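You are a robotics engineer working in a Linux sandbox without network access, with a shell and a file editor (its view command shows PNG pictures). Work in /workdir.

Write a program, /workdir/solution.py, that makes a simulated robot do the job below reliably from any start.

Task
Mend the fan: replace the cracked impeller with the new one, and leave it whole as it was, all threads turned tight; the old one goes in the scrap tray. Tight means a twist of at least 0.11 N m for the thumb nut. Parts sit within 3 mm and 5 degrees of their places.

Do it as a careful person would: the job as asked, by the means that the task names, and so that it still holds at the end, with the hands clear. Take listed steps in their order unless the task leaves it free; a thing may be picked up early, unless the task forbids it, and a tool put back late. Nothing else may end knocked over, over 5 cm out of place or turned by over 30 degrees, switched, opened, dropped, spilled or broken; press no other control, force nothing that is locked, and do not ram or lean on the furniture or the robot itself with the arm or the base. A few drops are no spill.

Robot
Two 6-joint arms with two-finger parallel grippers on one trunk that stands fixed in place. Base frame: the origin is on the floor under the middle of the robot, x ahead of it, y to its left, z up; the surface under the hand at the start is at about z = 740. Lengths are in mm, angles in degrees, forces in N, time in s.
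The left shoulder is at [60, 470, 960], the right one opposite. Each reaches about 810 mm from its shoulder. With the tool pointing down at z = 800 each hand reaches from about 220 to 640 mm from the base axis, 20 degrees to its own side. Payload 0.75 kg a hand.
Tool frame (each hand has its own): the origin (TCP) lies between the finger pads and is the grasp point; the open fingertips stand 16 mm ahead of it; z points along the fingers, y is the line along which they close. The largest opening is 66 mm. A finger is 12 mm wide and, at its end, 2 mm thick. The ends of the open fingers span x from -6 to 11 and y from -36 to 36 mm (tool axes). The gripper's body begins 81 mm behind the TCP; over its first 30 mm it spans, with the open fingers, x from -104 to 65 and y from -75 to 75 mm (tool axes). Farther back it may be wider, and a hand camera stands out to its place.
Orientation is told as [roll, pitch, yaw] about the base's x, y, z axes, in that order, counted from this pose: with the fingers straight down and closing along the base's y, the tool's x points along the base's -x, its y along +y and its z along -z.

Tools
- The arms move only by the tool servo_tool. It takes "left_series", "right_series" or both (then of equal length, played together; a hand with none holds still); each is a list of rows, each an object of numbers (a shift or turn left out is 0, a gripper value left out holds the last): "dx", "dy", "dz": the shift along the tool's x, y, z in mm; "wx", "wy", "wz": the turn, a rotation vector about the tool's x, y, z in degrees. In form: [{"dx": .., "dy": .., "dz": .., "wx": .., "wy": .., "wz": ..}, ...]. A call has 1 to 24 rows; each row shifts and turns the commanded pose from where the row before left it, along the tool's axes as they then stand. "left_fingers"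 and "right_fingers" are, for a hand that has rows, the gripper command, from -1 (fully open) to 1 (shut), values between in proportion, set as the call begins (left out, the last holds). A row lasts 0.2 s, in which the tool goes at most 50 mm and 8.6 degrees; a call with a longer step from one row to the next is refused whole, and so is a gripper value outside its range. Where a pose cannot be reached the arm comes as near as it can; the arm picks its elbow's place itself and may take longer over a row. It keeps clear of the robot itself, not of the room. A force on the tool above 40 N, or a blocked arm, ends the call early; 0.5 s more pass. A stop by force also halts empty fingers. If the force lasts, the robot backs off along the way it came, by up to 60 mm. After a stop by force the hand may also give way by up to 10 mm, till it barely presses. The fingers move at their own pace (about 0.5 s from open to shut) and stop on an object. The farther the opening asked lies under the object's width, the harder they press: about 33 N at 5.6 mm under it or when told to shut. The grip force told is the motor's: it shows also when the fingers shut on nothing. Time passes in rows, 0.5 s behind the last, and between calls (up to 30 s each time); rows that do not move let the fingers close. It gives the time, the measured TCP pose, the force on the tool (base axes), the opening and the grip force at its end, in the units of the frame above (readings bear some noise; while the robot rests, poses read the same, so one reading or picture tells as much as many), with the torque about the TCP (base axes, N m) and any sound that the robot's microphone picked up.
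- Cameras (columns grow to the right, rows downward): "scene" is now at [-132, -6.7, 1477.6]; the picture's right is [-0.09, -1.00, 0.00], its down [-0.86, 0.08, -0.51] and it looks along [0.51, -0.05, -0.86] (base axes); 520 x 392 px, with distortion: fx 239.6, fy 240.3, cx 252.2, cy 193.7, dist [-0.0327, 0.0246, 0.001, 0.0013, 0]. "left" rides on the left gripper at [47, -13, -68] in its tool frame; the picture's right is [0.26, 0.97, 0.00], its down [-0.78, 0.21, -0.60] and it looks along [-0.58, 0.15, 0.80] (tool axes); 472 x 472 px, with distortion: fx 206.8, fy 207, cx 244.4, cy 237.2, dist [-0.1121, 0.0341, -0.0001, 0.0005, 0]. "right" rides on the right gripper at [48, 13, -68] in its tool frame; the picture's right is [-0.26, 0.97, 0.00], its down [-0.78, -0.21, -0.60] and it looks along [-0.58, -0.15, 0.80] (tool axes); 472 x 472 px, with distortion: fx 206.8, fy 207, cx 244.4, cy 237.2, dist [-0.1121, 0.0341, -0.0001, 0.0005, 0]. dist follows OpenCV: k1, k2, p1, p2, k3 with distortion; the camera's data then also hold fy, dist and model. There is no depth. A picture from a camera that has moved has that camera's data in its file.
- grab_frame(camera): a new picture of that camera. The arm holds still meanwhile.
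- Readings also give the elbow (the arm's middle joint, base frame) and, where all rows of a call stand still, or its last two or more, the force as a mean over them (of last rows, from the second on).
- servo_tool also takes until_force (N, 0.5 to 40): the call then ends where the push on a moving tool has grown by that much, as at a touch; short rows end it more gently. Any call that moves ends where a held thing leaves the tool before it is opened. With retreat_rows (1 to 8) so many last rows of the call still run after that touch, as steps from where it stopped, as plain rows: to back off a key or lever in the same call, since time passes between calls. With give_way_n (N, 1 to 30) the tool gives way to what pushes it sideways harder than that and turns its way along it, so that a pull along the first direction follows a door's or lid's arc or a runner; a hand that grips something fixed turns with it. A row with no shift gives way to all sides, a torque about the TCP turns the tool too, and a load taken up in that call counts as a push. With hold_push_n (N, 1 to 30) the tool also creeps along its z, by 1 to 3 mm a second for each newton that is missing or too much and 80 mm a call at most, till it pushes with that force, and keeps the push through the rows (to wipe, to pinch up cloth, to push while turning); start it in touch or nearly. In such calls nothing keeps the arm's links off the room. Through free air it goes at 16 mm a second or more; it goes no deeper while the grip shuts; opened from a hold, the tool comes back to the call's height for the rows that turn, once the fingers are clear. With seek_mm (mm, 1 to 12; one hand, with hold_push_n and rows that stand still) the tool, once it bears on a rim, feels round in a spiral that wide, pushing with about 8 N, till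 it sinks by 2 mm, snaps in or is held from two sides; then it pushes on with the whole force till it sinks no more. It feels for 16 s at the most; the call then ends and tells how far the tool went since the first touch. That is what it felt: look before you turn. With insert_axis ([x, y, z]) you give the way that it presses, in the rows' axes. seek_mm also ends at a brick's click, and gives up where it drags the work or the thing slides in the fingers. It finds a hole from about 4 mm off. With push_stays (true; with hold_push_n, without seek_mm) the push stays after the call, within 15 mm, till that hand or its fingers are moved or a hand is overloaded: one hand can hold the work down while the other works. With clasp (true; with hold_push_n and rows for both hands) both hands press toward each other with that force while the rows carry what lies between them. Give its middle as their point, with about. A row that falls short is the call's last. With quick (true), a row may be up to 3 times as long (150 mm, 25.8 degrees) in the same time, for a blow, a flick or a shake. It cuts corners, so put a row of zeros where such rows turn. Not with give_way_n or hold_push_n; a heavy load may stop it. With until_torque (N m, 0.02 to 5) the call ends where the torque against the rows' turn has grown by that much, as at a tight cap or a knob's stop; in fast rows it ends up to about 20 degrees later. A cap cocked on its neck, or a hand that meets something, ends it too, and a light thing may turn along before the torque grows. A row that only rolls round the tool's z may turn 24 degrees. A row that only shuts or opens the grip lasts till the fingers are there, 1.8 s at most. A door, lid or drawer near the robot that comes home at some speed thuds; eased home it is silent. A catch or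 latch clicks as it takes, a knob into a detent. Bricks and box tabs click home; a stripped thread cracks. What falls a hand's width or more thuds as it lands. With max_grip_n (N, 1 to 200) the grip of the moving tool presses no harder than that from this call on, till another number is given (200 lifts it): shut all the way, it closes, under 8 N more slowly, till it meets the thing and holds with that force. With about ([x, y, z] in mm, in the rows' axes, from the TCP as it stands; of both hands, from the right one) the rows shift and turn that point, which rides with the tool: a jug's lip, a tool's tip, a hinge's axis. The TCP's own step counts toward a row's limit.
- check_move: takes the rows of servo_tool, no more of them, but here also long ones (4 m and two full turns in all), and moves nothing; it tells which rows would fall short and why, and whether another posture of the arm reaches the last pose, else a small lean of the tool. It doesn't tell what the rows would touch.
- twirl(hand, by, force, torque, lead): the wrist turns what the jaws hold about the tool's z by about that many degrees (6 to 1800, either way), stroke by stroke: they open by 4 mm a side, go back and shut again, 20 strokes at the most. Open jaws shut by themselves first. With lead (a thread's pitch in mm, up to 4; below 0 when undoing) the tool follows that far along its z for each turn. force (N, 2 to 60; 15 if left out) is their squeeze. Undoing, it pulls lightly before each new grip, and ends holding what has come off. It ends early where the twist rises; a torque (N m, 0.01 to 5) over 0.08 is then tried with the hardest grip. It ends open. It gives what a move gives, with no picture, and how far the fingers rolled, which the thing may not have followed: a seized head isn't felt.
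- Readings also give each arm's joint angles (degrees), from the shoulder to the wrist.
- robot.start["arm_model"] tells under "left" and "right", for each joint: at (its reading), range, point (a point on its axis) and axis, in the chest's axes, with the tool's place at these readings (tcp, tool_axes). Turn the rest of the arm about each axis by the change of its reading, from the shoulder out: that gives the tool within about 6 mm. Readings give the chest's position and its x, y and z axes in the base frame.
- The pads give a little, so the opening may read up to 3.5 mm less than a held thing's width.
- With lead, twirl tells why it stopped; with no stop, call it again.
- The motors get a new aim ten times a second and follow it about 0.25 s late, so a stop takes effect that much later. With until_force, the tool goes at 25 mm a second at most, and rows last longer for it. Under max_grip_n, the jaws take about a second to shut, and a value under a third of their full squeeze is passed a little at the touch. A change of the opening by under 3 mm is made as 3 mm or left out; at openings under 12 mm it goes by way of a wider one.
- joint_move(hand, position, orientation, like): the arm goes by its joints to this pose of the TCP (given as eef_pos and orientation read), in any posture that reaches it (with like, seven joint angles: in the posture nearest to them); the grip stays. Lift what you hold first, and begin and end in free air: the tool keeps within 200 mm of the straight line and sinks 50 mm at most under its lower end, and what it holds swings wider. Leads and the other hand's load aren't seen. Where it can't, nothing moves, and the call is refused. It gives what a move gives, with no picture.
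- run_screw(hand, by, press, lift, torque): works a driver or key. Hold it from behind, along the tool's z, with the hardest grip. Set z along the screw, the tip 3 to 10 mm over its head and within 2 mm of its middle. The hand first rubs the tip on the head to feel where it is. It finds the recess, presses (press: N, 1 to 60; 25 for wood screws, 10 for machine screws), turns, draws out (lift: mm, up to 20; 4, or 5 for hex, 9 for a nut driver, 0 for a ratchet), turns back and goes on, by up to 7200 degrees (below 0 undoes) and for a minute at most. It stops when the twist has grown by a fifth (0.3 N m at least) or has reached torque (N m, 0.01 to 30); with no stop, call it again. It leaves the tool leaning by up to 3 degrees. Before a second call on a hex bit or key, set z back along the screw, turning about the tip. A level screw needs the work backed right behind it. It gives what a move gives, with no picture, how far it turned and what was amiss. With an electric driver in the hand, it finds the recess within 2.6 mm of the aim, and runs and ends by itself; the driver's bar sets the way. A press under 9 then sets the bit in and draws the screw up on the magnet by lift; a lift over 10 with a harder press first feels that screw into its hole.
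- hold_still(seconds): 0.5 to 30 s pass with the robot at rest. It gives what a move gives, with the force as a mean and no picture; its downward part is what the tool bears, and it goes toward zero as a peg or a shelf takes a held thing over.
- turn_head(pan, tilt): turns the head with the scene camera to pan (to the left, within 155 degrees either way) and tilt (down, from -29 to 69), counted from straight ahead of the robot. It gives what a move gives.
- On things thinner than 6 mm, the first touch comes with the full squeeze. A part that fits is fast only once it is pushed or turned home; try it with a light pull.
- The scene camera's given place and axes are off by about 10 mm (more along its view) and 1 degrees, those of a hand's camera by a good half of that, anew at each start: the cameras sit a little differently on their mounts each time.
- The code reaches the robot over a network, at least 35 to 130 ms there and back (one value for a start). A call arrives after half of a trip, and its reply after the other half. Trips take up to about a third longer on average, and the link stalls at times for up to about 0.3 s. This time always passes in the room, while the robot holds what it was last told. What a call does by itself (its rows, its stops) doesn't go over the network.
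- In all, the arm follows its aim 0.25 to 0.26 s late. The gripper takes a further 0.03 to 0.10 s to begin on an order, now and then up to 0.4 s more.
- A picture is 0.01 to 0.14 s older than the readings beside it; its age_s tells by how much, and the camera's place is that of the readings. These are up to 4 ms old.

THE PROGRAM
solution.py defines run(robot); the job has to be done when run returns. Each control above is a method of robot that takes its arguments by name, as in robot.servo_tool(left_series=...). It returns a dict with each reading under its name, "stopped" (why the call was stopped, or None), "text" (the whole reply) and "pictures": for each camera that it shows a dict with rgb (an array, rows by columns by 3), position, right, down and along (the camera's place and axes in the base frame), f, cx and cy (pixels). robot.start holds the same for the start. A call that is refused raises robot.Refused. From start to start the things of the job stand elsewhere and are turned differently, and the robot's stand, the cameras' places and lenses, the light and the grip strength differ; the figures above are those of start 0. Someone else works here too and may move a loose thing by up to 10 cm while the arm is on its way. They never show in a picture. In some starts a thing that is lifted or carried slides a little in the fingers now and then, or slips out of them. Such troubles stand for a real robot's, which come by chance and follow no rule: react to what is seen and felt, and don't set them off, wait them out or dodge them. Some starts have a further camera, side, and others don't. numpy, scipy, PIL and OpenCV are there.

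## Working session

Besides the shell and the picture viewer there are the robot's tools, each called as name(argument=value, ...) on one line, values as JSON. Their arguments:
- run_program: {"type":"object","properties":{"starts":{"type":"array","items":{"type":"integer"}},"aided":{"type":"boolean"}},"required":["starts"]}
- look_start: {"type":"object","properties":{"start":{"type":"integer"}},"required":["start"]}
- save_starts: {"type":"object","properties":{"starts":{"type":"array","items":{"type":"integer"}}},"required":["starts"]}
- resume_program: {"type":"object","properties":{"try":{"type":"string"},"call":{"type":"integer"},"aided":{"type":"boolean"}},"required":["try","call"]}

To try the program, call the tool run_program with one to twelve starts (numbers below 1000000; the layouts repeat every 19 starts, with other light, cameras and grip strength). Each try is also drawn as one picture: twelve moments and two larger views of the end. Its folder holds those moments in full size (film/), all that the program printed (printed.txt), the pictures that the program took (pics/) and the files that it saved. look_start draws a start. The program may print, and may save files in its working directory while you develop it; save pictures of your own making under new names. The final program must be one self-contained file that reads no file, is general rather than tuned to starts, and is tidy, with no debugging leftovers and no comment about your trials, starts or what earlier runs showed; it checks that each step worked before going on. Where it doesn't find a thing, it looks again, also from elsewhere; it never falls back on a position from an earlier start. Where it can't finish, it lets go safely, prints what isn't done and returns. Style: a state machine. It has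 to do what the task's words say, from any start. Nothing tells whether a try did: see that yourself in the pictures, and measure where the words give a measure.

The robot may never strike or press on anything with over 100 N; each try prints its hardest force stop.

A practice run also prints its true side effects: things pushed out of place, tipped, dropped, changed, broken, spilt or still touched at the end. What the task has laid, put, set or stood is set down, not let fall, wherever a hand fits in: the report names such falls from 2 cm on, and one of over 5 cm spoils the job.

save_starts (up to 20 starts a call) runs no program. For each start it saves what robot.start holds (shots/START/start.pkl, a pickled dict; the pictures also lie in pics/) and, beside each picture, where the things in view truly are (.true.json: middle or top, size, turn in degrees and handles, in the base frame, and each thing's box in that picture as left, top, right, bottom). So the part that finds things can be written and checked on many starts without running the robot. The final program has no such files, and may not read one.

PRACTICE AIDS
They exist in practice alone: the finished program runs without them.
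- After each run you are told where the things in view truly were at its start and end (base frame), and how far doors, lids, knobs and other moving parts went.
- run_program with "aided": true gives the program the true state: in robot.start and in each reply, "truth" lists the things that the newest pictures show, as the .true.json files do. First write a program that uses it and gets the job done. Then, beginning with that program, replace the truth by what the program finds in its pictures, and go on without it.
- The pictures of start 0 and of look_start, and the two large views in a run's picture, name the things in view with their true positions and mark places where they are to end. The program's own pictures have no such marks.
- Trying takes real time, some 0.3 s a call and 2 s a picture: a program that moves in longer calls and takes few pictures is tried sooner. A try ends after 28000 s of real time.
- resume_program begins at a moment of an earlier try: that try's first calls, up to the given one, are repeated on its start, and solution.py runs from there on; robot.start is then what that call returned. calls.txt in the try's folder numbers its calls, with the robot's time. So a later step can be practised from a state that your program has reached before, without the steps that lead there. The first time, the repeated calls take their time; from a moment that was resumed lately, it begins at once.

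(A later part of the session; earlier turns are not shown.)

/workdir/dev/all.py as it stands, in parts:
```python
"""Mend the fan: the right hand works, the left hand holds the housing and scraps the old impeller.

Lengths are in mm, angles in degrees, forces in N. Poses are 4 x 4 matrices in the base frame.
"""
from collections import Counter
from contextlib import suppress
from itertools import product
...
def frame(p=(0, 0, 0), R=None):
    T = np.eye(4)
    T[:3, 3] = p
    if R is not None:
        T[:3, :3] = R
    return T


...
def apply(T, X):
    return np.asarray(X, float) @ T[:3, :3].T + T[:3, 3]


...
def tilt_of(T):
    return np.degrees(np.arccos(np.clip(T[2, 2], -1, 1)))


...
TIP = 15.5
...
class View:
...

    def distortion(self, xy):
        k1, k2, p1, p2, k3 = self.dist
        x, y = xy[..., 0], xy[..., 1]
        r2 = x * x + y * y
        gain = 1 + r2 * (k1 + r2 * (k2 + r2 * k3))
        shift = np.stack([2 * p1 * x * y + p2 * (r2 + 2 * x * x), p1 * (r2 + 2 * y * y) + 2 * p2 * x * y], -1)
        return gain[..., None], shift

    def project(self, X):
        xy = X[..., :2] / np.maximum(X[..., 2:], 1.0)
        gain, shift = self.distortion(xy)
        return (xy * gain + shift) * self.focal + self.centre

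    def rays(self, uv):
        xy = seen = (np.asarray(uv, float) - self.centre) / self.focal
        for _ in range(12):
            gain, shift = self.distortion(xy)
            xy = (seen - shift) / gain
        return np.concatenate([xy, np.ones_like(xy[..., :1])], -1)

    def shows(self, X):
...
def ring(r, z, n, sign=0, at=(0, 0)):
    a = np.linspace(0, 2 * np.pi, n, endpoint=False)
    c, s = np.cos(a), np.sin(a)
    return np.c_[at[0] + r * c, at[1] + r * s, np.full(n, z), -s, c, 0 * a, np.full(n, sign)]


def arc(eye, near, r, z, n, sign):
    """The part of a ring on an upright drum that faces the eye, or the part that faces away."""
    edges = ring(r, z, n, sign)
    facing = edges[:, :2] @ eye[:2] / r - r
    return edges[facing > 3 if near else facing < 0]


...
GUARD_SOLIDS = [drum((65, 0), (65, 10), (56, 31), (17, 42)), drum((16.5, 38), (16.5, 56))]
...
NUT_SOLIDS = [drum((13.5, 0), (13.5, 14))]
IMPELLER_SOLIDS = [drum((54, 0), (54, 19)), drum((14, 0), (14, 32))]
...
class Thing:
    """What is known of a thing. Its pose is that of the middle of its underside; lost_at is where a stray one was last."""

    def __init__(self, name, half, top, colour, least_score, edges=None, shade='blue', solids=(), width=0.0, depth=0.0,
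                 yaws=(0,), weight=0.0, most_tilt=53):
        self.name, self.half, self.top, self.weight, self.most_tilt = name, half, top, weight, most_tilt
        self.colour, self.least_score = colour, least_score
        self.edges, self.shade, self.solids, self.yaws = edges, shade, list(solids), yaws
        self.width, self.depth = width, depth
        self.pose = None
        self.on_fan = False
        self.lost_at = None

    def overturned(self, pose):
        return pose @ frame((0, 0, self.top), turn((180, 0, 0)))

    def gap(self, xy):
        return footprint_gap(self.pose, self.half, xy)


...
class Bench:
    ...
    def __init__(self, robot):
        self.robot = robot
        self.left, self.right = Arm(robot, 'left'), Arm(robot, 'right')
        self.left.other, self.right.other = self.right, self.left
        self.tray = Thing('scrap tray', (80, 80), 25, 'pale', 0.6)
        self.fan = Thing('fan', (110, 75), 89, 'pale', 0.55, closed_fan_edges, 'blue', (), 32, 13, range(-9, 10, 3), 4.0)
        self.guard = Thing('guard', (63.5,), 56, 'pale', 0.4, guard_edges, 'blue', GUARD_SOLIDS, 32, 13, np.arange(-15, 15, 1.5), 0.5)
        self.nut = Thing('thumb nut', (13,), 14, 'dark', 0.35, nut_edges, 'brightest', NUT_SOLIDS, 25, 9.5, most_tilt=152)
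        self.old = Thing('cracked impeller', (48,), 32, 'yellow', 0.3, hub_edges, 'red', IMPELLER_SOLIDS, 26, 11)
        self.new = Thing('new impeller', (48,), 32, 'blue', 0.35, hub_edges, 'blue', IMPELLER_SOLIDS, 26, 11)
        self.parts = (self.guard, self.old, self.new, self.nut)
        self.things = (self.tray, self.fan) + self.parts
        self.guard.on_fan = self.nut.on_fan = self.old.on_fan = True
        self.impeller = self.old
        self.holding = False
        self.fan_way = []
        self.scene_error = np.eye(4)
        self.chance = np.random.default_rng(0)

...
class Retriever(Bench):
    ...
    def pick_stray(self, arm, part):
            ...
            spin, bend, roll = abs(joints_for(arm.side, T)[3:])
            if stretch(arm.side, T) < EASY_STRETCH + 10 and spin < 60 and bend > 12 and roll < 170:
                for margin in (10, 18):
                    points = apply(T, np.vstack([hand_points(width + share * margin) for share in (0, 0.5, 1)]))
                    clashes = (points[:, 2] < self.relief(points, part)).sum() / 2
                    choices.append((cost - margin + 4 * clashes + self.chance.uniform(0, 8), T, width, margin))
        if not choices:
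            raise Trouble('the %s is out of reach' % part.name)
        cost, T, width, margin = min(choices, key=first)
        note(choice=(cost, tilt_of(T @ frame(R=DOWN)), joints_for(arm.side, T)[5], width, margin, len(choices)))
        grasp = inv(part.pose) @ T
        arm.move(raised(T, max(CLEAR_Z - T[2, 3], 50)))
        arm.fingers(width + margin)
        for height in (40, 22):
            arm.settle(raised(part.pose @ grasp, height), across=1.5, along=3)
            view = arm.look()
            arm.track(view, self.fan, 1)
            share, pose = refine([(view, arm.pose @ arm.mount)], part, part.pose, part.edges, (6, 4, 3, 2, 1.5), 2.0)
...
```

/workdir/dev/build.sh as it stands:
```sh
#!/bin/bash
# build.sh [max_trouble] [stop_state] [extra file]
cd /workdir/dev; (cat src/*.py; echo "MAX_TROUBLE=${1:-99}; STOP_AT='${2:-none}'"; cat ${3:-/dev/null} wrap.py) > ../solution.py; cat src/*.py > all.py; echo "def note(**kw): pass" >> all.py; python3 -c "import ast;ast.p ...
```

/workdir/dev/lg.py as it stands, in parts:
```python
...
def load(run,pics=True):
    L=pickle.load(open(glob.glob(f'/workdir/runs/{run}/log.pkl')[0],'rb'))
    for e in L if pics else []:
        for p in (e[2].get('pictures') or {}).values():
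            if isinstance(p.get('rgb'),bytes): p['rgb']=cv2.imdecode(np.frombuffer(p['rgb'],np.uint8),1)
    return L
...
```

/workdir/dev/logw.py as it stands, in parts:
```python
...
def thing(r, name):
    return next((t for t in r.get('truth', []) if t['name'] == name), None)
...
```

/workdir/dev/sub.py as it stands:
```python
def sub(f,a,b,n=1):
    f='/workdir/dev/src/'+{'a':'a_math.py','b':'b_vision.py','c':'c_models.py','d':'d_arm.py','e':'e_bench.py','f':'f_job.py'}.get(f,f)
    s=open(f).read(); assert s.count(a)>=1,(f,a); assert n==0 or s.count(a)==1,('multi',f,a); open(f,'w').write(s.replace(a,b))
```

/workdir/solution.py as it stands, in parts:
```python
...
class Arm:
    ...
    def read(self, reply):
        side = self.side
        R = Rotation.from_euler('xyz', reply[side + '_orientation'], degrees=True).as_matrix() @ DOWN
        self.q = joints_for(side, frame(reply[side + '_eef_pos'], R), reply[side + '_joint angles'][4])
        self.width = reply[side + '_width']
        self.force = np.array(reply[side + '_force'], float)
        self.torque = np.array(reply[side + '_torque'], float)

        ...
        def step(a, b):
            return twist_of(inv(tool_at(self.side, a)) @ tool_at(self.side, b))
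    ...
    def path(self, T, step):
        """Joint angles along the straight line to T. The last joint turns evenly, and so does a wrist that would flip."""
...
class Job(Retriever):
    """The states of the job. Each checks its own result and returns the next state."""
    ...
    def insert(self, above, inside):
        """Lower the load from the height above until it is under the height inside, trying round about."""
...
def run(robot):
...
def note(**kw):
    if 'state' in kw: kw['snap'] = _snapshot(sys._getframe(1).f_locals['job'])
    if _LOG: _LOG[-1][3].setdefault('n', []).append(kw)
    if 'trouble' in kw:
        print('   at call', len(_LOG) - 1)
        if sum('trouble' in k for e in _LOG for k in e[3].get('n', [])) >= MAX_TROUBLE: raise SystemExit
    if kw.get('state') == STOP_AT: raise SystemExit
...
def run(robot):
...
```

```bash
cd /workdir/dev; cat > /tmp/e.py <<'E'
import sys; sys.path.insert(0,'/workdir/dev')
from sub import sub
sub('f','''def run(robot):
    job = Job(robot)
    state, failures, troubled = job.look_around, Counter(), False
    while state and failures[state] < 8:
''','''def run(robot):
    job = Job(robot)
    order = [job.look_around, job.bring_fan_in, job.pull_guard, job.undo_nut, job.scrap_old,
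             job.fit_new, job.do_up_nut, job.fit_guard, job.put_fan_back, job.stand_clear]
    state, failures, troubled = order[0], Counter(), False
    while state and failures[state] < MOST_FAILURES:
''')
sub('f','''        print('not done: %s and what follows' % state.__name__)
''','''        print('not done: ' + ', '.join(step.__name__.replace('_', ' ') for step in order[order.index(state):]))
''')
sub('f','''STROKE = 150.0
TIGHT = 0.2
''','''MOST_FAILURES = 8
STROKE = 150.0
TIGHT = 0.2  # N m as read, which includes the wrist's friction
''')
E
python3 /tmp/e.py
cat > clean.py <<'E'
import glob,re,ast
s=''.join(open(f).read() for f in sorted(glob.glob('/workdir/dev/src/*.py')))
s=re.sub(r'^ *note\(.*\)\n','',s,flags=re.M)
assert 'note(' not in s and 'truth' not in s
t=ast.parse(s); open('/workdir/solution.py','w').write(s)
words=re.findall(r'\w+',s)
from collections import Counter
c=Counter(words)
print('once:',[n for n in {getattr(x,'name',None) or getattr(x,'attr',None) or getattr(x,'id',None) for x in ast.walk(t) if isinstance(x,(ast.FunctionDef,ast.ClassDef,ast.alias)) or isinstance(getattr(x,'ctx',None),ast.Store)} if n and c[n]==1])
for f in ast.walk(t):
    if isinstance(f,ast.FunctionDef):
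        st={x.id for x in ast.walk(f) if isinstance(x,ast.Name) and isinstance(x.ctx,ast.Store)}|{a.arg for a in f.args.args}
        ld={x.id for x in ast.walk(f) if isinstance(x,ast.Name) and isinstance(x.ctx,ast.Load)}
        if st-ld-{'_','self'}: print(f.name,st-ld-{'_','self'})
print(len(s.split('\n')),'lines; longest',max(map(len,s.split('\n'))), 'over 130:',sum(len(l)>130 for l in s.split('\n')))
E
python3 clean.py; awk 'length>130{print NR": "$0}' ../solution.py
```

```text
once: ['run', 'rays']
1700 lines; longest 136 over 130: 6
386:             of, seen = (cv2.filter2D(m.astype(np.float32), -1, kernel, borderType=cv2.BORDER_CONSTANT) for m in (filled, self.seen))
423:     body = [(x, s * y, z) for s in (1, -1) for x, y, z in ((20, 48, -37), (-20, 48, -37), (0, 77, -58), (67, 35, -60), (-106, 24, -93))]
488:     return np.vstack([ring(3.3, 14, 16 * int(slant < 0.95), 1), arc(eye, False, 12.55, 13.6, 36, 1), arc(eye, True, 12.4, 0.2, 36, 1),
789:         self.guard = Thing('guard', (63.5,), 56, 'pale', 0.4, guard_edges, 'blue', GUARD_SOLIDS, 32, 13, np.arange(-15, 15, 1.5), 0.5)
1211:                 T = frame(apply(part.pose, (0, 0, height)), np.c_[np.cross(y, z), y, z]) @ frame((-across, 0, part.depth / 2 - TIP))
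1288:         rim = np.array([(x, y, 0) for x in np.linspace(-hx, hx, 9) for y in np.linspace(-hy, hy, 7) if abs(x) == hx or abs(y) == hy])
```

```bash
cd /workdir/dev; cat > /tmp/e.py <<'E'
import sys; sys.path.insert(0,'/workdir/dev')
from sub import sub
sub('b','''    def distortion(self, xy):
        k1, k2, p1, p2, k3 = self.dist
        x, y = xy[..., 0], xy[..., 1]
        r2 = x * x + y * y
        gain = 1 + r2 * (k1 + r2 * (k2 + r2 * k3))
        shift = np.stack([2 * p1 * x * y + p2 * (r2 + 2 * x * x), p1 * (r2 + 2 * y * y) + 2 * p2 * x * y], -1)
        return gain[..., None], shift

    def project(self, X):
        xy = X[..., :2] / np.maximum(X[..., 2:], 1.0)
        gain, shift = self.distortion(xy)
        return (xy * gain + shift) * self.focal + self.centre

    def rays(self, uv):
        xy = seen = (np.asarray(uv, float) - self.centre) / self.focal
        for _ in range(12):
            gain, shift = self.distortion(xy)
            xy = (seen - shift) / gain
        return np.concatenate([xy, np.ones_like(xy[..., :1])], -1)
''','''    def project(self, X):
        k1, k2, p1, p2, k3 = self.dist
        xy = X[..., :2] / np.maximum(X[..., 2:], 1.0)
        x, y = xy[..., 0], xy[..., 1]
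        r2 = x * x + y * y
        gain = 1 + r2 * (k1 + r2 * (k2 + r2 * k3))
        shift = np.stack([2 * p1 * x * y + p2 * (r2 + 2 * x * x), p1 * (r2 + 2 * y * y) + 2 * p2 * x * y], -1)
        return (xy * gain[..., None] + shift) * self.focal + self.centre
''')
sub('b','''            of, seen = (cv2.filter2D(m.astype(np.float32), -1, kernel, borderType=cv2.BORDER_CONSTANT) for m in (filled, self.seen))
''','''            of, seen = (cv2.filter2D(m.astype(np.float32), -1, kernel, borderType=cv2.BORDER_CONSTANT)
                        for m in (filled, self.seen))
''')
sub('c','''    body = [(x, s * y, z) for s in (1, -1) for x, y, z in ((20, 48, -37), (-20, 48, -37), (0, 77, -58), (67, 35, -60), (-106, 24, -93))]
''','''    corners = (20, 48, -37), (-20, 48, -37), (0, 77, -58), (67, 35, -60), (-106, 24, -93)
    body = [(x, s * y, z) for s in (1, -1) for x, y, z in corners]
''')
sub('c','''    return np.vstack([ring(3.3, 14, 16 * int(slant < 0.95), 1), arc(eye, False, 12.55, 13.6, 36, 1), arc(eye, True, 12.4, 0.2, 36, 1),
''','''    return np.vstack([ring(3.3, 14, 16 * int(slant < 0.95), 1),
                      arc(eye, False, 12.55, 13.6, 36, 1), arc(eye, True, 12.4, 0.2, 36, 1),
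''')
sub('e','''        self.tray = Thing('scrap tray', (80, 80), 25, 'pale', 0.6)
        self.fan = Thing('fan', (110, 75), 89, 'pale', 0.55, closed_fan_edges, 'blue', (), 32, 13, range(-9, 10, 3), 4.0)
        self.guard = Thing('guard', (63.5,), 56, 'pale', 0.4, guard_edges, 'blue', GUARD_SOLIDS, 32, 13, np.arange(-15, 15, 1.5), 0.5)
        self.nut = Thing('thumb nut', (13,), 14, 'dark', 0.35, nut_edges, 'brightest', NUT_SOLIDS, 25, 9.5, most_tilt=152)
        self.old = Thing('cracked impeller', (48,), 32, 'yellow', 0.3, hub_edges, 'red', IMPELLER_SOLIDS, 26, 11)
        self.new = Thing('new impeller', (48,), 32, 'blue', 0.35, hub_edges, 'blue', IMPELLER_SOLIDS, 26, 11)
''','''        self.tray = Thing('scrap tray', half=(80, 80), top=25, colour='pale', least_score=0.6)
        self.fan = Thing('fan', half=(110, 75), top=89, colour='pale', least_score=0.55, edges=closed_fan_edges,
                         width=32, depth=13, yaws=range(-9, 10, 3), weight=4.0)
        self.guard = Thing('guard', half=(63.5,), top=56, colour='pale', least_score=0.4, edges=guard_edges,
                           solids=GUARD_SOLIDS, width=32, depth=13, yaws=np.arange(-15, 15, 1.5), weight=0.5)
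        self.nut = Thing('thumb nut', half=(13,), top=14, colour='dark', least_score=0.35, edges=nut_edges,
                         shade='brightest', solids=NUT_SOLIDS, width=25, depth=9.5, most_tilt=152)
        impeller = dict(half=(48,), top=32, edges=hub_edges, solids=IMPELLER_SOLIDS, width=26, depth=11)
        self.old = Thing('cracked impeller', colour='yellow', least_score=0.3, shade='red', **impeller)
        self.new = Thing('new impeller', colour='blue', least_score=0.35, **impeller)
''')
sub('c','''    """What is known of a thing. Its pose is that of the middle of its underside; lost_at is where a stray one was last."""
''','''    """What is known of a thing.

    Its pose is that of the middle of its underside, half its half sides or its radius, and top its height. The
    fingers take it where it is width wide, their tips depth under its top. lost_at is where a stray one was last.
    """
''')
sub('e_strays.py','''                T = frame(apply(part.pose, (0, 0, height)), np.c_[np.cross(y, z), y, z]) @ frame((-across, 0, part.depth / 2 - TIP))
                yield T, width, cost + 0.5 * tilt_of(R) + 40 * abs(y[2]) - 2 * across
''','''                T = frame(apply(part.pose, (0, 0, height)), np.c_[np.cross(y, z), y, z])
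                yield T @ frame((-across, 0, part.depth / 2 - TIP)), width, cost + 0.5 * tilt_of(R) + 40 * abs(y[2]) - 2 * across
''')
sub('f','''        rim = np.array([(x, y, 0) for x in np.linspace(-hx, hx, 9) for y in np.linspace(-hy, hy, 7) if abs(x) == hx or abs(y) == hy])
''','''        rim = [(x, y, 0) for x, y in product(np.linspace(-hx, hx, 9), np.linspace(-hy, hy, 7)) if abs(x) == hx or abs(y) == hy]
''')
sub('e_strays.py','''        cost, T, width, margin = min(choices, key=first)
        note(choice=(cost, tilt_of''','''        _, T, width, margin = min(choices, key=first)
        note(choice=(_, tilt_of''')
sub('a','''"""Mend the fan: the right hand works, the left hand holds the housing and scraps the old impeller.

''','''"""Mend the fan: the right hand works, the left hand holds the housing and scraps the old impeller.

The job is a state machine (Job and run, at the end). Things are found by their colour and then located by fitting
their edges in the hand cameras' pictures, which also corrects the arms' readings.

''')
E
python3 /tmp/e.py; ./build.sh; python3 clean.py; grep -n "rays\|distortion" *.py | grep -v "^all.py\|^vis0\|^core\|^cams" | cut -c1-80 | head -5; cp ../solution.py clean_029.py; rm -rf src_029; cp -r src src_029; grep -n '#' ../solution.py | grep -v -- '-----'
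```

```text
once: []
1703 lines; longest 129 over 130: 0
an2.py:21:            p=uv+nrm*off[:,None]; rays=v.rays(p); Ti=inv(T); o=Ti[:3,3
fing2.py:16:    n=R@np.cross(rays(pic,a),rays(pic,b)); n/=np.linalg.norm(n); d=n
h1.py:5:    d=rays(pic,B[:,:2])@camR(pic).T; X=pic['position']+d*((746-pic['posi
ortho.py:17:        v=View(pic); d=v.rays(np.array(pts,float))@v.pose[:3,:3].T
217:# An edge model is an array of rows (point, direction, sign); the sign tells which side is the brighter, 0 for either.
819:    # seeing
876:    # moving
912:    # taking and putting
1019:    # holding the housing down
1260:TIGHT = 0.2  # N m as read, which includes the wrist's friction
1283:    # the fan is moved to where both hands can work on it, and back at the end
1367:    # the guard
1423:    # lining a part up with the shaft
1468:    # the impellers
1518:    # the nut
1659:    # after trouble
```

run_program(starts=[101,102,103,104,105,106,107,108,109,110,111,112], aided=false)

```text
start 101: the program ran to its end; ended at 1038 s after 535 calls; force stops 1, the hardest at 40 N; side effects: none; picture: runs/029_start101/film.png
truly, at the start (base frame, mm): fan housing middle [468.0, 29.0, 768.0], turned -112.0 degrees; new impeller middle [575.0, -251.0, 756.0], turned -108.0 degrees; fan guard middle [468.0, 29.0, 801.0], turned -112.0 degrees; cracked impeller middle [468.0, 28.0, 774.0], turned -112.0 degrees; fan scrap top [604.0, 289.0, 744.0], turned -104.0 degrees; scrap tray middle [604.0, 289.0, 752.0], turned -104.0 degrees
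truly, at the end (base frame, mm): fan housing middle [470.0, 30.0, 768.0], turned -113.0 degrees; new impeller middle [470.0, 28.0, 774.0], turned -100.0 degrees; thumb nut middle [470.0, 30.0, 797.0], turned 75.0 degrees; fan guard middle [470.0, 30.0, 801.0], turned -113.0 degrees; cracked impeller middle [609.0, 285.0, 760.0], turned -54.0 degrees; fan scrap top [604.0, 289.0, 744.0], turned -104.0 degrees; scrap tray middle [604.0, 289.0, 752.0], turned -104.0 degrees

start 102: the program ran to its end; ended at 1074 s after 521 calls; force stops 1, the hardest at 40 N; side effects: none; picture: runs/029_start102/film.png
truly, at the start (base frame, mm): fan housing middle [387.0, -54.0, 768.0], turned -92.0 degrees; new impeller middle [433.0, -250.0, 756.0], turned 77.0 degrees; thumb nut middle [387.0, -54.0, 797.0], turned -92.0 degrees; fan guard middle [387.0, -54.0, 801.0], turned -92.0 degrees; cracked impeller middle [387.0, -55.0, 774.0], turned -92.0 degrees; fan scrap top [334.0, 189.0, 744.0], turned -53.0 degrees; scrap tray middle [334.0, 189.0, 752.0], turned -53.0 degrees
truly, at the end (base frame, mm): fan housing middle [381.0, -55.0, 768.0], turned -96.0 degrees; new impeller middle [380.0, -53.0, 774.0], turned 97.0 degrees; thumb nut middle [381.0, -55.0, 797.0], turned 31.0 degrees; fan guard middle [381.0, -55.0, 801.0], turned -95.0 degrees; cracked impeller middle [330.0, 184.0, 760.0], turned -81.0 degrees; fan scrap top [334.0, 189.0, 744.0], turned -53.0 degrees; scrap tray middle [334.0, 189.0, 752.0], turned -53.0 degrees
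undo_nut: stopped in row 11 (right hand): the held thing left the tool
fit_guard: the guard is not where it was

start 103: the program ran to its end; ended at 1080 s after 570 calls; force stops 1, the hardest at 40 N; side effects: none; picture: runs/029_start103/film.png
truly, at the start (base frame, mm): fan housing middle [438.0, -104.0, 768.0], turned -89.0 degrees; new impeller middle [582.0, -300.0, 756.0], turned -105.0 degrees; thumb nut middle [438.0, -104.0, 797.0], turned -89.0 degrees; fan guard middle [438.0, -104.0, 801.0], turned -89.0 degrees; cracked impeller middle [438.0, -106.0, 774.0], turned -89.0 degrees; fan scrap top [429.0, 329.0, 744.0], turned -109.0 degrees; scrap tray middle [429.0, 329.0, 752.0], turned -109.0 degrees
truly, at the end (base frame, mm): fan housing middle [436.0, -103.0, 768.0], turned -89.0 degrees; new impeller middle [436.0, -105.0, 774.0], turned -71.0 degrees; thumb nut middle [436.0, -103.0, 797.0], turned 87.0 degrees; fan guard middle [436.0, -103.0, 801.0], turned -89.0 degrees; cracked impeller middle [433.0, 315.0, 760.0], turned -45.0 degrees; fan scrap top [429.0, 329.0, 744.0], turned -109.0 degrees; scrap tray middle [429.0, 329.0, 752.0], turned -109.0 degrees

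start 104: the program ran to its end; ended at 1089 s after 580 calls; force stops 0; side effects: none; picture: runs/029_start104/film.png
truly, at the start (base frame, mm): fan housing middle [455.0, 49.0, 768.0], turned -98.0 degrees; new impeller middle [500.0, -194.0, 756.0], turned -177.0 degrees; thumb nut middle [455.0, 49.0, 797.0], turned -98.0 degrees; fan guard middle [455.0, 49.0, 801.0], turned -98.0 degrees; cracked impeller middle [455.0, 48.0, 774.0], turned -98.0 degrees; fan scrap top [640.0, 319.0, 744.0], turned -67.0 degrees; scrap tray middle [640.0, 319.0, 752.0], turned -67.0 degrees
truly, at the end (base frame, mm): fan housing middle [455.0, 50.0, 768.0], turned -96.0 degrees; new impeller middle [454.0, 49.0, 774.0], turned -152.0 degrees; fan guard middle [455.0, 50.0, 801.0], turned -96.0 degrees; cracked impeller middle [645.0, 315.0, 760.0], turned -55.0 degrees; fan scrap top [640.0, 319.0, 744.0], turned -67.0 degrees; scrap tray middle [640.0, 319.0, 752.0], turned -67.0 degrees

start 105: the program ran to its end; ended at 1083 s after 573 calls; force stops 0; side effects: none; picture: runs/029_start105/film.png
truly, at the start (base frame, mm): fan housing middle [500.0, -101.0, 768.0], turned -141.0 degrees; new impeller middle [677.0, -335.0, 756.0], turned 38.0 degrees; thumb nut middle [500.0, -101.0, 797.0], turned -141.0 degrees; fan guard middle [500.0, -101.0, 801.0], turned -141.0 degrees; cracked impeller middle [499.0, -102.0, 774.0], turned -141.0 degrees; fan scrap top [550.0, 296.0, 744.0], turned -79.0 degrees
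truly, at the end (base frame, mm): fan housing middle [500.0, -97.0, 768.0], turned -142.0 degrees; new impeller middle [501.0, -96.0, 774.0], turned 36.0 degrees; thumb nut middle [500.0, -97.0, 797.0], turned 24.0 degrees; fan guard middle [500.0, -97.0, 801.0], turned -142.0 degrees; cracked impeller middle [554.0, 294.0, 760.0], turned -61.0 degrees; fan scrap top [550.0, 296.0, 744.0], turned -79.0 degrees; scrap tray middle [550.0, 296.0, 752.0], turned -79.0 degrees
fit_new: the new impeller is not where it was

start 106: the program ran to its end; ended at 1037 s after 524 calls; force stops 0; side effects: none; picture: runs/029_start106/film.png
truly, at the start (base frame, mm): fan housing middle [400.0, -93.0, 768.0], turned -115.0 degrees; new impeller middle [437.0, -385.0, 756.0], turned 4.0 degrees; thumb nut middle [400.0, -93.0, 797.0], turned -115.0 degrees; fan guard middle [400.0, -93.0, 801.0], turned -115.0 degrees; cracked impeller middle [400.0, -94.0, 774.0], turned -115.0 degrees; fan scrap top [563.0, 350.0, 744.0], turned -92.0 degrees; scrap tray middle [563.0, 350.0, 752.0], turned -92.0 degrees
truly, at the end (base frame, mm): fan housing middle [400.0, -96.0, 768.0], turned -118.0 degrees; new impeller middle [402.0, -95.0, 774.0], turned 21.0 degrees; thumb nut middle [400.0, -96.0, 797.0], turned 17.0 degrees; fan guard middle [400.0, -96.0, 801.0], turned -118.0 degrees; cracked impeller middle [568.0, 354.0, 760.0], turned -47.0 degrees; fan scrap top [563.0, 350.0, 744.0], turned -92.0 degrees; scrap tray middle [563.0, 350.0, 752.0], turned -92.0 degrees

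start 107: the program ran to its end; ended at 1067 s after 552 calls; force stops 0; side effects: none; picture: runs/029_start107/film.png
truly, at the start (base frame, mm): fan housing middle [374.0, -190.0, 768.0], turned -81.0 degrees; new impeller middle [568.0, -211.0, 756.0], turned -98.0 degrees; thumb nut middle [374.0, -190.0, 797.0], turned -81.0 degrees; fan guard middle [374.0, -190.0, 801.0], turned -81.0 degrees; cracked impeller middle [374.0, -192.0, 774.0], turned -81.0 degrees; fan scrap top [548.0, 204.0, 744.0], turned -72.0 degrees; scrap tray middle [548.0, 204.0, 752.0], turned -72.0 degrees
truly, at the end (base frame, mm): fan housing middle [372.0, -192.0, 768.0], turned -82.0 degrees; new impeller middle [372.0, -193.0, 774.0], turned -68.0 degrees; thumb nut middle [372.0, -192.0, 797.0], turned 76.0 degrees; fan guard middle [372.0, -192.0, 801.0], turned -82.0 degrees; cracked impeller middle [548.0, 197.0, 760.0], turned -55.0 degrees; fan scrap top [548.0, 204.0, 744.0], turned -72.0 degrees; scrap tray middle [548.0, 204.0, 752.0], turned -72.0 degrees

start 108: the program ran to its end; ended at 1150 s after 585 calls; force stops 0; side effects: none; picture: runs/029_start108/film.png
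truly, at the start (base frame, mm): fan housing middle [439.0, 70.0, 768.0], turned -30.0 degrees; new impeller middle [431.0, -269.0, 756.0], turned -119.0 degrees; thumb nut middle [439.0, 70.0, 797.0], turned -30.0 degrees; fan guard middle [439.0, 70.0, 801.0], turned -30.0 degrees; cracked impeller middle [440.0, 70.0, 774.0], turned -30.0 degrees; fan scrap top [333.0, 370.0, 744.0], turned -119.0 degrees; scrap tray middle [333.0, 370.0, 752.0], turned -119.0 degrees
truly, at the end (base frame, mm): fan housing middle [440.0, 68.0, 768.0], turned -33.0 degrees; new impeller middle [440.0, 66.0, 774.0], turned -98.0 degrees; fan guard middle [440.0, 68.0, 801.0], turned -33.0 degrees; cracked impeller middle [340.0, 371.0, 760.0], turned 7.0 degrees; fan scrap top [333.0, 370.0, 744.0], turned -119.0 degrees; scrap tray middle [333.0, 370.0, 752.0], turned -119.0 degrees
do_up_nut: the thumb nut is not where it was

start 109: the program ran to its end; ended at 1031 s after 545 calls; force stops 1, the hardest at 40 N; side effects: none; picture: runs/029_start109/film.png
truly, at the start (base frame, mm): fan housing middle [454.0, -349.0, 768.0], turned -154.0 degrees; new impeller middle [693.0, -312.0, 756.0], turned 90.0 degrees; thumb nut middle [454.0, -349.0, 797.0], turned -154.0 degrees; fan guard middle [454.0, -349.0, 801.0], turned -154.0 degrees; cracked impeller middle [452.0, -349.0, 774.0], turned -154.0 degrees; fan scrap top [602.0, 185.0, 744.0], turned -85.0 degrees; scrap tray middle [602.0, 185.0, 752.0], turned -85.0 degrees
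truly, at the end (base frame, mm): fan housing middle [447.0, -340.0, 768.0], turned -152.0 degrees; new impeller middle [446.0, -339.0, 774.0], turned 166.0 degrees; thumb nut middle [447.0, -340.0, 797.0], turned -13.0 degrees; fan guard middle [447.0, -340.0, 801.0], turned -152.0 degrees; cracked impeller middle [604.0, 186.0, 760.0], turned -174.0 degrees; fan scrap top [602.0, 185.0, 744.0], turned -85.0 degrees; scrap tray middle [602.0, 185.0, 752.0], turned -85.0 degrees

start 110: the program ran to its end; ended at 1187 s after 618 calls; force stops 0; side effects: none; picture: runs/029_start110/film.png
truly, at the start (base frame, mm): fan housing middle [426.0, 72.0, 768.0], turned -26.0 degrees; new impeller middle [539.0, -150.0, 756.0], turned 101.0 degrees; thumb nut middle [426.0, 72.0, 797.0], turned -26.0 degrees; fan guard middle [426.0, 72.0, 801.0], turned -26.0 degrees; cracked impeller middle [427.0, 72.0, 774.0], turned -26.0 degrees; fan scrap top [580.0, 411.0, 744.0], turned -107.0 degrees
truly, at the end (base frame, mm): fan housing middle [424.0, 72.0, 768.0], turned -25.0 degrees; new impeller middle [424.0, 73.0, 774.0], turned 118.0 degrees; fan guard middle [424.0, 72.0, 801.0], turned -25.0 degrees; cracked impeller middle [586.0, 411.0, 760.0], turned 23.0 degrees; fan scrap top [580.0, 411.0, 744.0], turned -107.0 degrees; scrap tray middle [580.0, 411.0, 752.0], turned -107.0 degrees
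bring_fan_in: the fingers landed on something at the new impeller

start 111: the program ran to its end; ended at 1046 s after 545 calls; force stops 0; side effects: none; picture: runs/029_start111/film.png
truly, at the start (base frame, mm): fan housing middle [411.0, 90.0, 768.0], turned -85.0 degrees; new impeller middle [419.0, -212.0, 756.0], turned -15.0 degrees; thumb nut middle [411.0, 90.0, 797.0], turned -85.0 degrees; fan guard middle [411.0, 90.0, 801.0], turned -85.0 degrees; cracked impeller middle [412.0, 89.0, 774.0], turned -85.0 degrees; fan scrap top [319.0, 452.0, 744.0], turned -123.0 degrees; scrap tray middle [319.0, 452.0, 752.0], turned -123.0 degrees
truly, at the end (base frame, mm): fan housing middle [412.0, 91.0, 768.0], turned -79.0 degrees; new impeller middle [413.0, 92.0, 774.0], turned 8.0 degrees; fan guard middle [412.0, 91.0, 801.0], turned -79.0 degrees; cracked impeller middle [324.0, 457.0, 760.0], turned -25.0 degrees; fan scrap top [319.0, 452.0, 744.0], turned -123.0 degrees; scrap tray middle [319.0, 452.0, 752.0], turned -123.0 degrees

start 112: the program ran to its end; ended at 1032 s after 540 calls; force stops 0; side effects: none; picture: runs/029_start112/film.png
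truly, at the start (base frame, mm): fan housing middle [427.0, -79.0, 768.0], turned -122.0 degrees; new impeller middle [442.0, -333.0, 756.0], turned -100.0 degrees; thumb nut middle [427.0, -79.0, 797.0], turned -122.0 degrees; fan guard middle [427.0, -79.0, 801.0], turned -122.0 degrees; cracked impeller middle [426.0, -81.0, 774.0], turned -122.0 degrees; fan scrap top [366.0, 198.0, 744.0], turned -72.0 degrees; scrap tray middle [366.0, 198.0, 752.0], turned -72.0 degrees
truly, at the end (base frame, mm): fan housing middle [420.0, -74.0, 768.0], turned -121.0 degrees; new impeller middle [420.0, -75.0, 774.0], turned -95.0 degrees; fan guard middle [420.0, -74.0, 801.0], turned -121.0 degrees; cracked impeller middle [363.0, 202.0, 760.0], turned -83.0 degrees; fan scrap top [366.0, 198.0, 744.0], turned -72.0 degrees; scrap tray middle [366.0, 198.0, 752.0], turned -72.0 degrees
```

View /workdir/runs/029_start102/film.png

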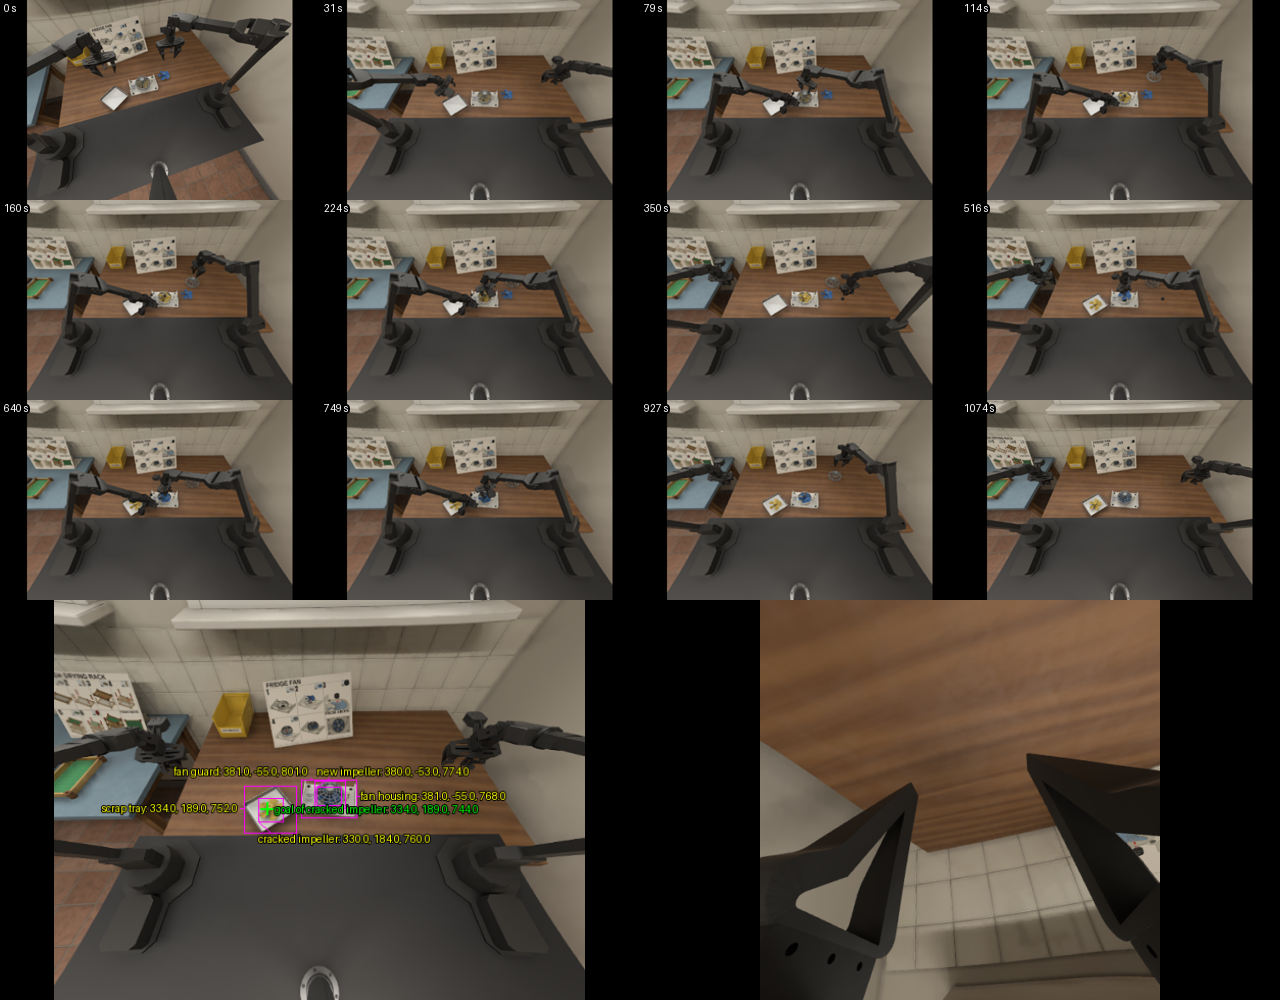

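```bash
cd /workdir/runs; sed -n '1,3p;420,424p' 029_start108/calls.txt | cut -c1-260; ls 029_start108/pics | tail -14 | tr '\n' ' '; ls 029_start108/pics | wc -l
```

```text
1 0.1 s grab_frame
2 0.3 s grab_frame
3 5.9 s servo_tool
420 802.6 s servo_tool
421 808.1 s servo_tool
422 809.3 s servo_tool
423 811.0 s servo_tool
424 812.2 s servo_tool
570_right.json 570_right.png 572_right.json 572_right.png 596_right.json 596_right.png 602_left.json 602_left.png 605_left.json 605_left.png 613_left.json 613_left.png 644_left.json 644_left.png 132
```

```bash
cd /workdir/dev; cat > nm.py <<'E'
# last close view of the nut (after the last tightening) of clean runs -> /tmp/m.png
import sys,glob,json,cv2,numpy as np
ims=[]
for d in sorted(glob.glob(f'/workdir/runs/{sys.argv[1]}_start*')):
    fs=sorted(glob.glob(d+'/pics/*_right.json'),key=lambda f:int(f.split('/')[-1].split('_')[0]))
    P=[json.load(open(f)) for f in fs]
    get=lambda p,k: np.array(p.get(k,p.get('camera',{}).get(k) if isinstance(p.get('camera'),dict) else None))
    # the regrips at roll -150 form a long row of near equal poses; the picture after it shows the tight nut
    pos=np.array([get(p,'position') for p in P]); same=np.linalg.norm(np.diff(pos,axis=0),axis=1)<5
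    k=max(i for i in range(3,len(same)) if same[i-3:i+1].all())+2
    im=cv2.imread(fs[k][:-5]+'.png'); im=(255*(im/255.)**0.75).astype(np.uint8)[40:340,90:390]
    cv2.putText(im,d.split('start')[-1]+' '+fs[k].split('/')[-1][:3],(5,20),0,0.6,(0,255,255),2); ims.append(im)
while len(ims)%4: ims.append(ims[0]*0)
cv2.imwrite('/tmp/m.png',np.vstack([np.hstack(ims[i:i+4]) for i in range(0,len(ims),4)]))
E
python3 nm.py 029
```

```text
(no output)
```

View /tmp/m.png

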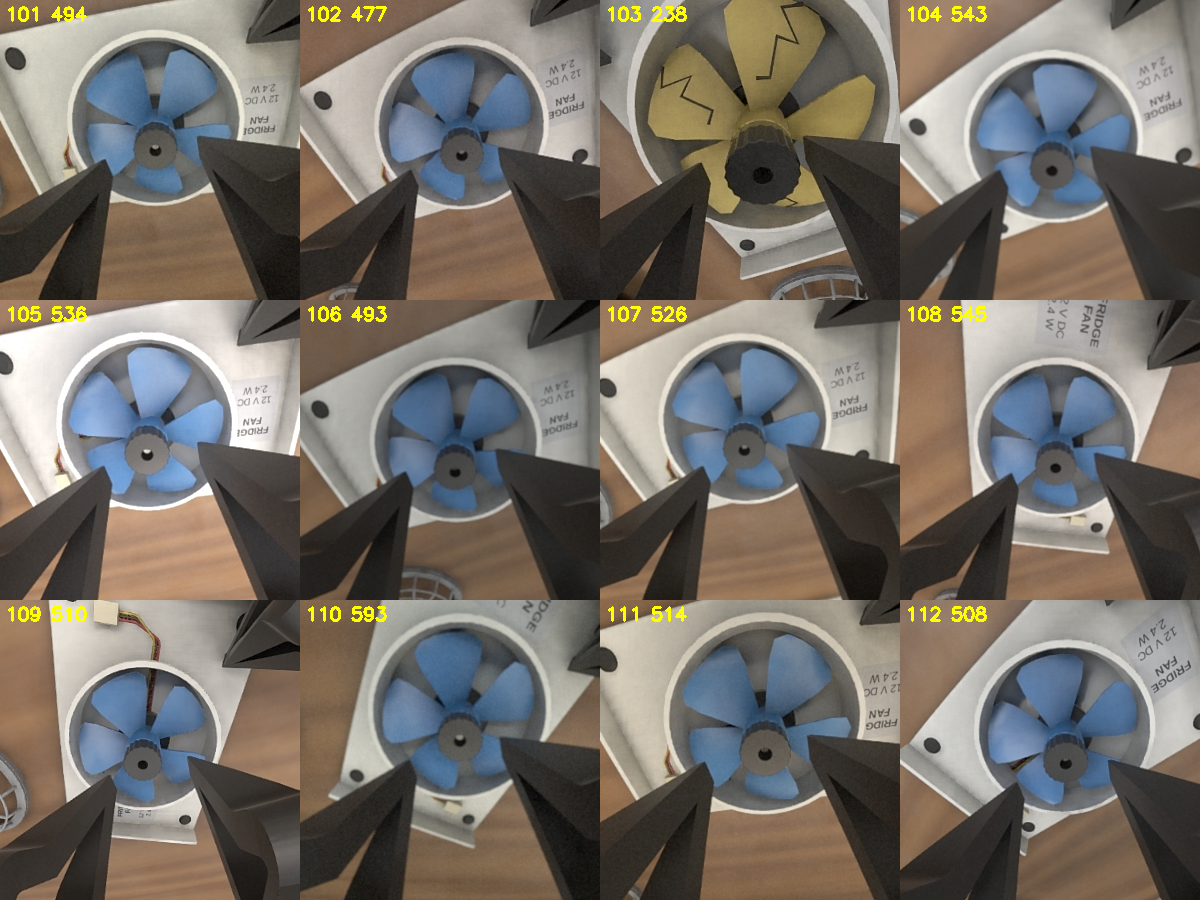

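```bash
cd /workdir/dev; cat > tq.py <<'E'
from lg import *
import os
for d in sorted(glob.glob(f'/workdir/runs/{sys.argv[1]}_start*')):
    L=load(os.path.basename(d),False)
    free=[r['right_torque'][2] for n,kw,r,nt in L if 'until_torque' in kw and not r['stopped']]
    tw=[k['twist'] for n,kw,r,nt in L for k in nt.get('n',[]) if 'twist' in k]
    b=max(tw); print(d[-7:],'free-turn reading median %.3f'%np.median(free),'peak %.3f'%b[0],'wrist wind-up %.1f deg'%b[1],'net %.3f'%(b[0]-np.median(free)))
E
python3 tq.py 028; python3 - <<'E'
import glob,cv2,numpy as np
fs=sorted(glob.glob('/workdir/runs/029_start110/pics/*_right.png'),key=lambda f:int(f.split('/')[-1].split('_')[0]))[1:7]
ims=[]
for f in fs:
    im=cv2.imread(f)[:380,40:440]; im=(255*(im/255.)**0.75).astype(np.uint8); cv2.putText(im,f.split('/')[-1][:3],(5,20),0,0.6,(0,255,255),2); ims.append(im)
cv2.imwrite('/tmp/m.png',np.vstack([np.hstack(ims[i:i+3]) for i in (0,3)]))
E
```

```text
start76 free-turn reading median 0.050 peak 0.217 wrist wind-up 1.4 deg net 0.167
start77 free-turn reading median 0.015 peak 0.227 wrist wind-up 1.5 deg net 0.212
start78 free-turn reading median 0.030 peak 0.290 wrist wind-up 2.4 deg net 0.260
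start79 free-turn reading median 0.010 peak 0.210 wrist wind-up 1.9 deg net 0.200
start80 free-turn reading median 0.030 peak 0.210 wrist wind-up 1.9 deg net 0.180
start81 free-turn reading median 0.020 peak 0.210 wrist wind-up 1.9 deg net 0.190
start82 free-turn reading median 0.010 peak 0.237 wrist wind-up 1.7 deg net 0.227
start83 free-turn reading median 0.030 peak 0.213 wrist wind-up 1.8 deg net 0.183
start84 free-turn reading median 0.025 peak 0.273 wrist wind-up 1.6 deg net 0.248
start85 free-turn reading median 0.010 peak 0.237 wrist wind-up 1.7 deg net 0.227
start86 free-turn reading median 0.040 peak 0.220 wrist wind-up 1.8 deg net 0.180
start87 free-turn reading median 0.020 peak 0.213 wrist wind-up 1.8 deg net 0.193
```

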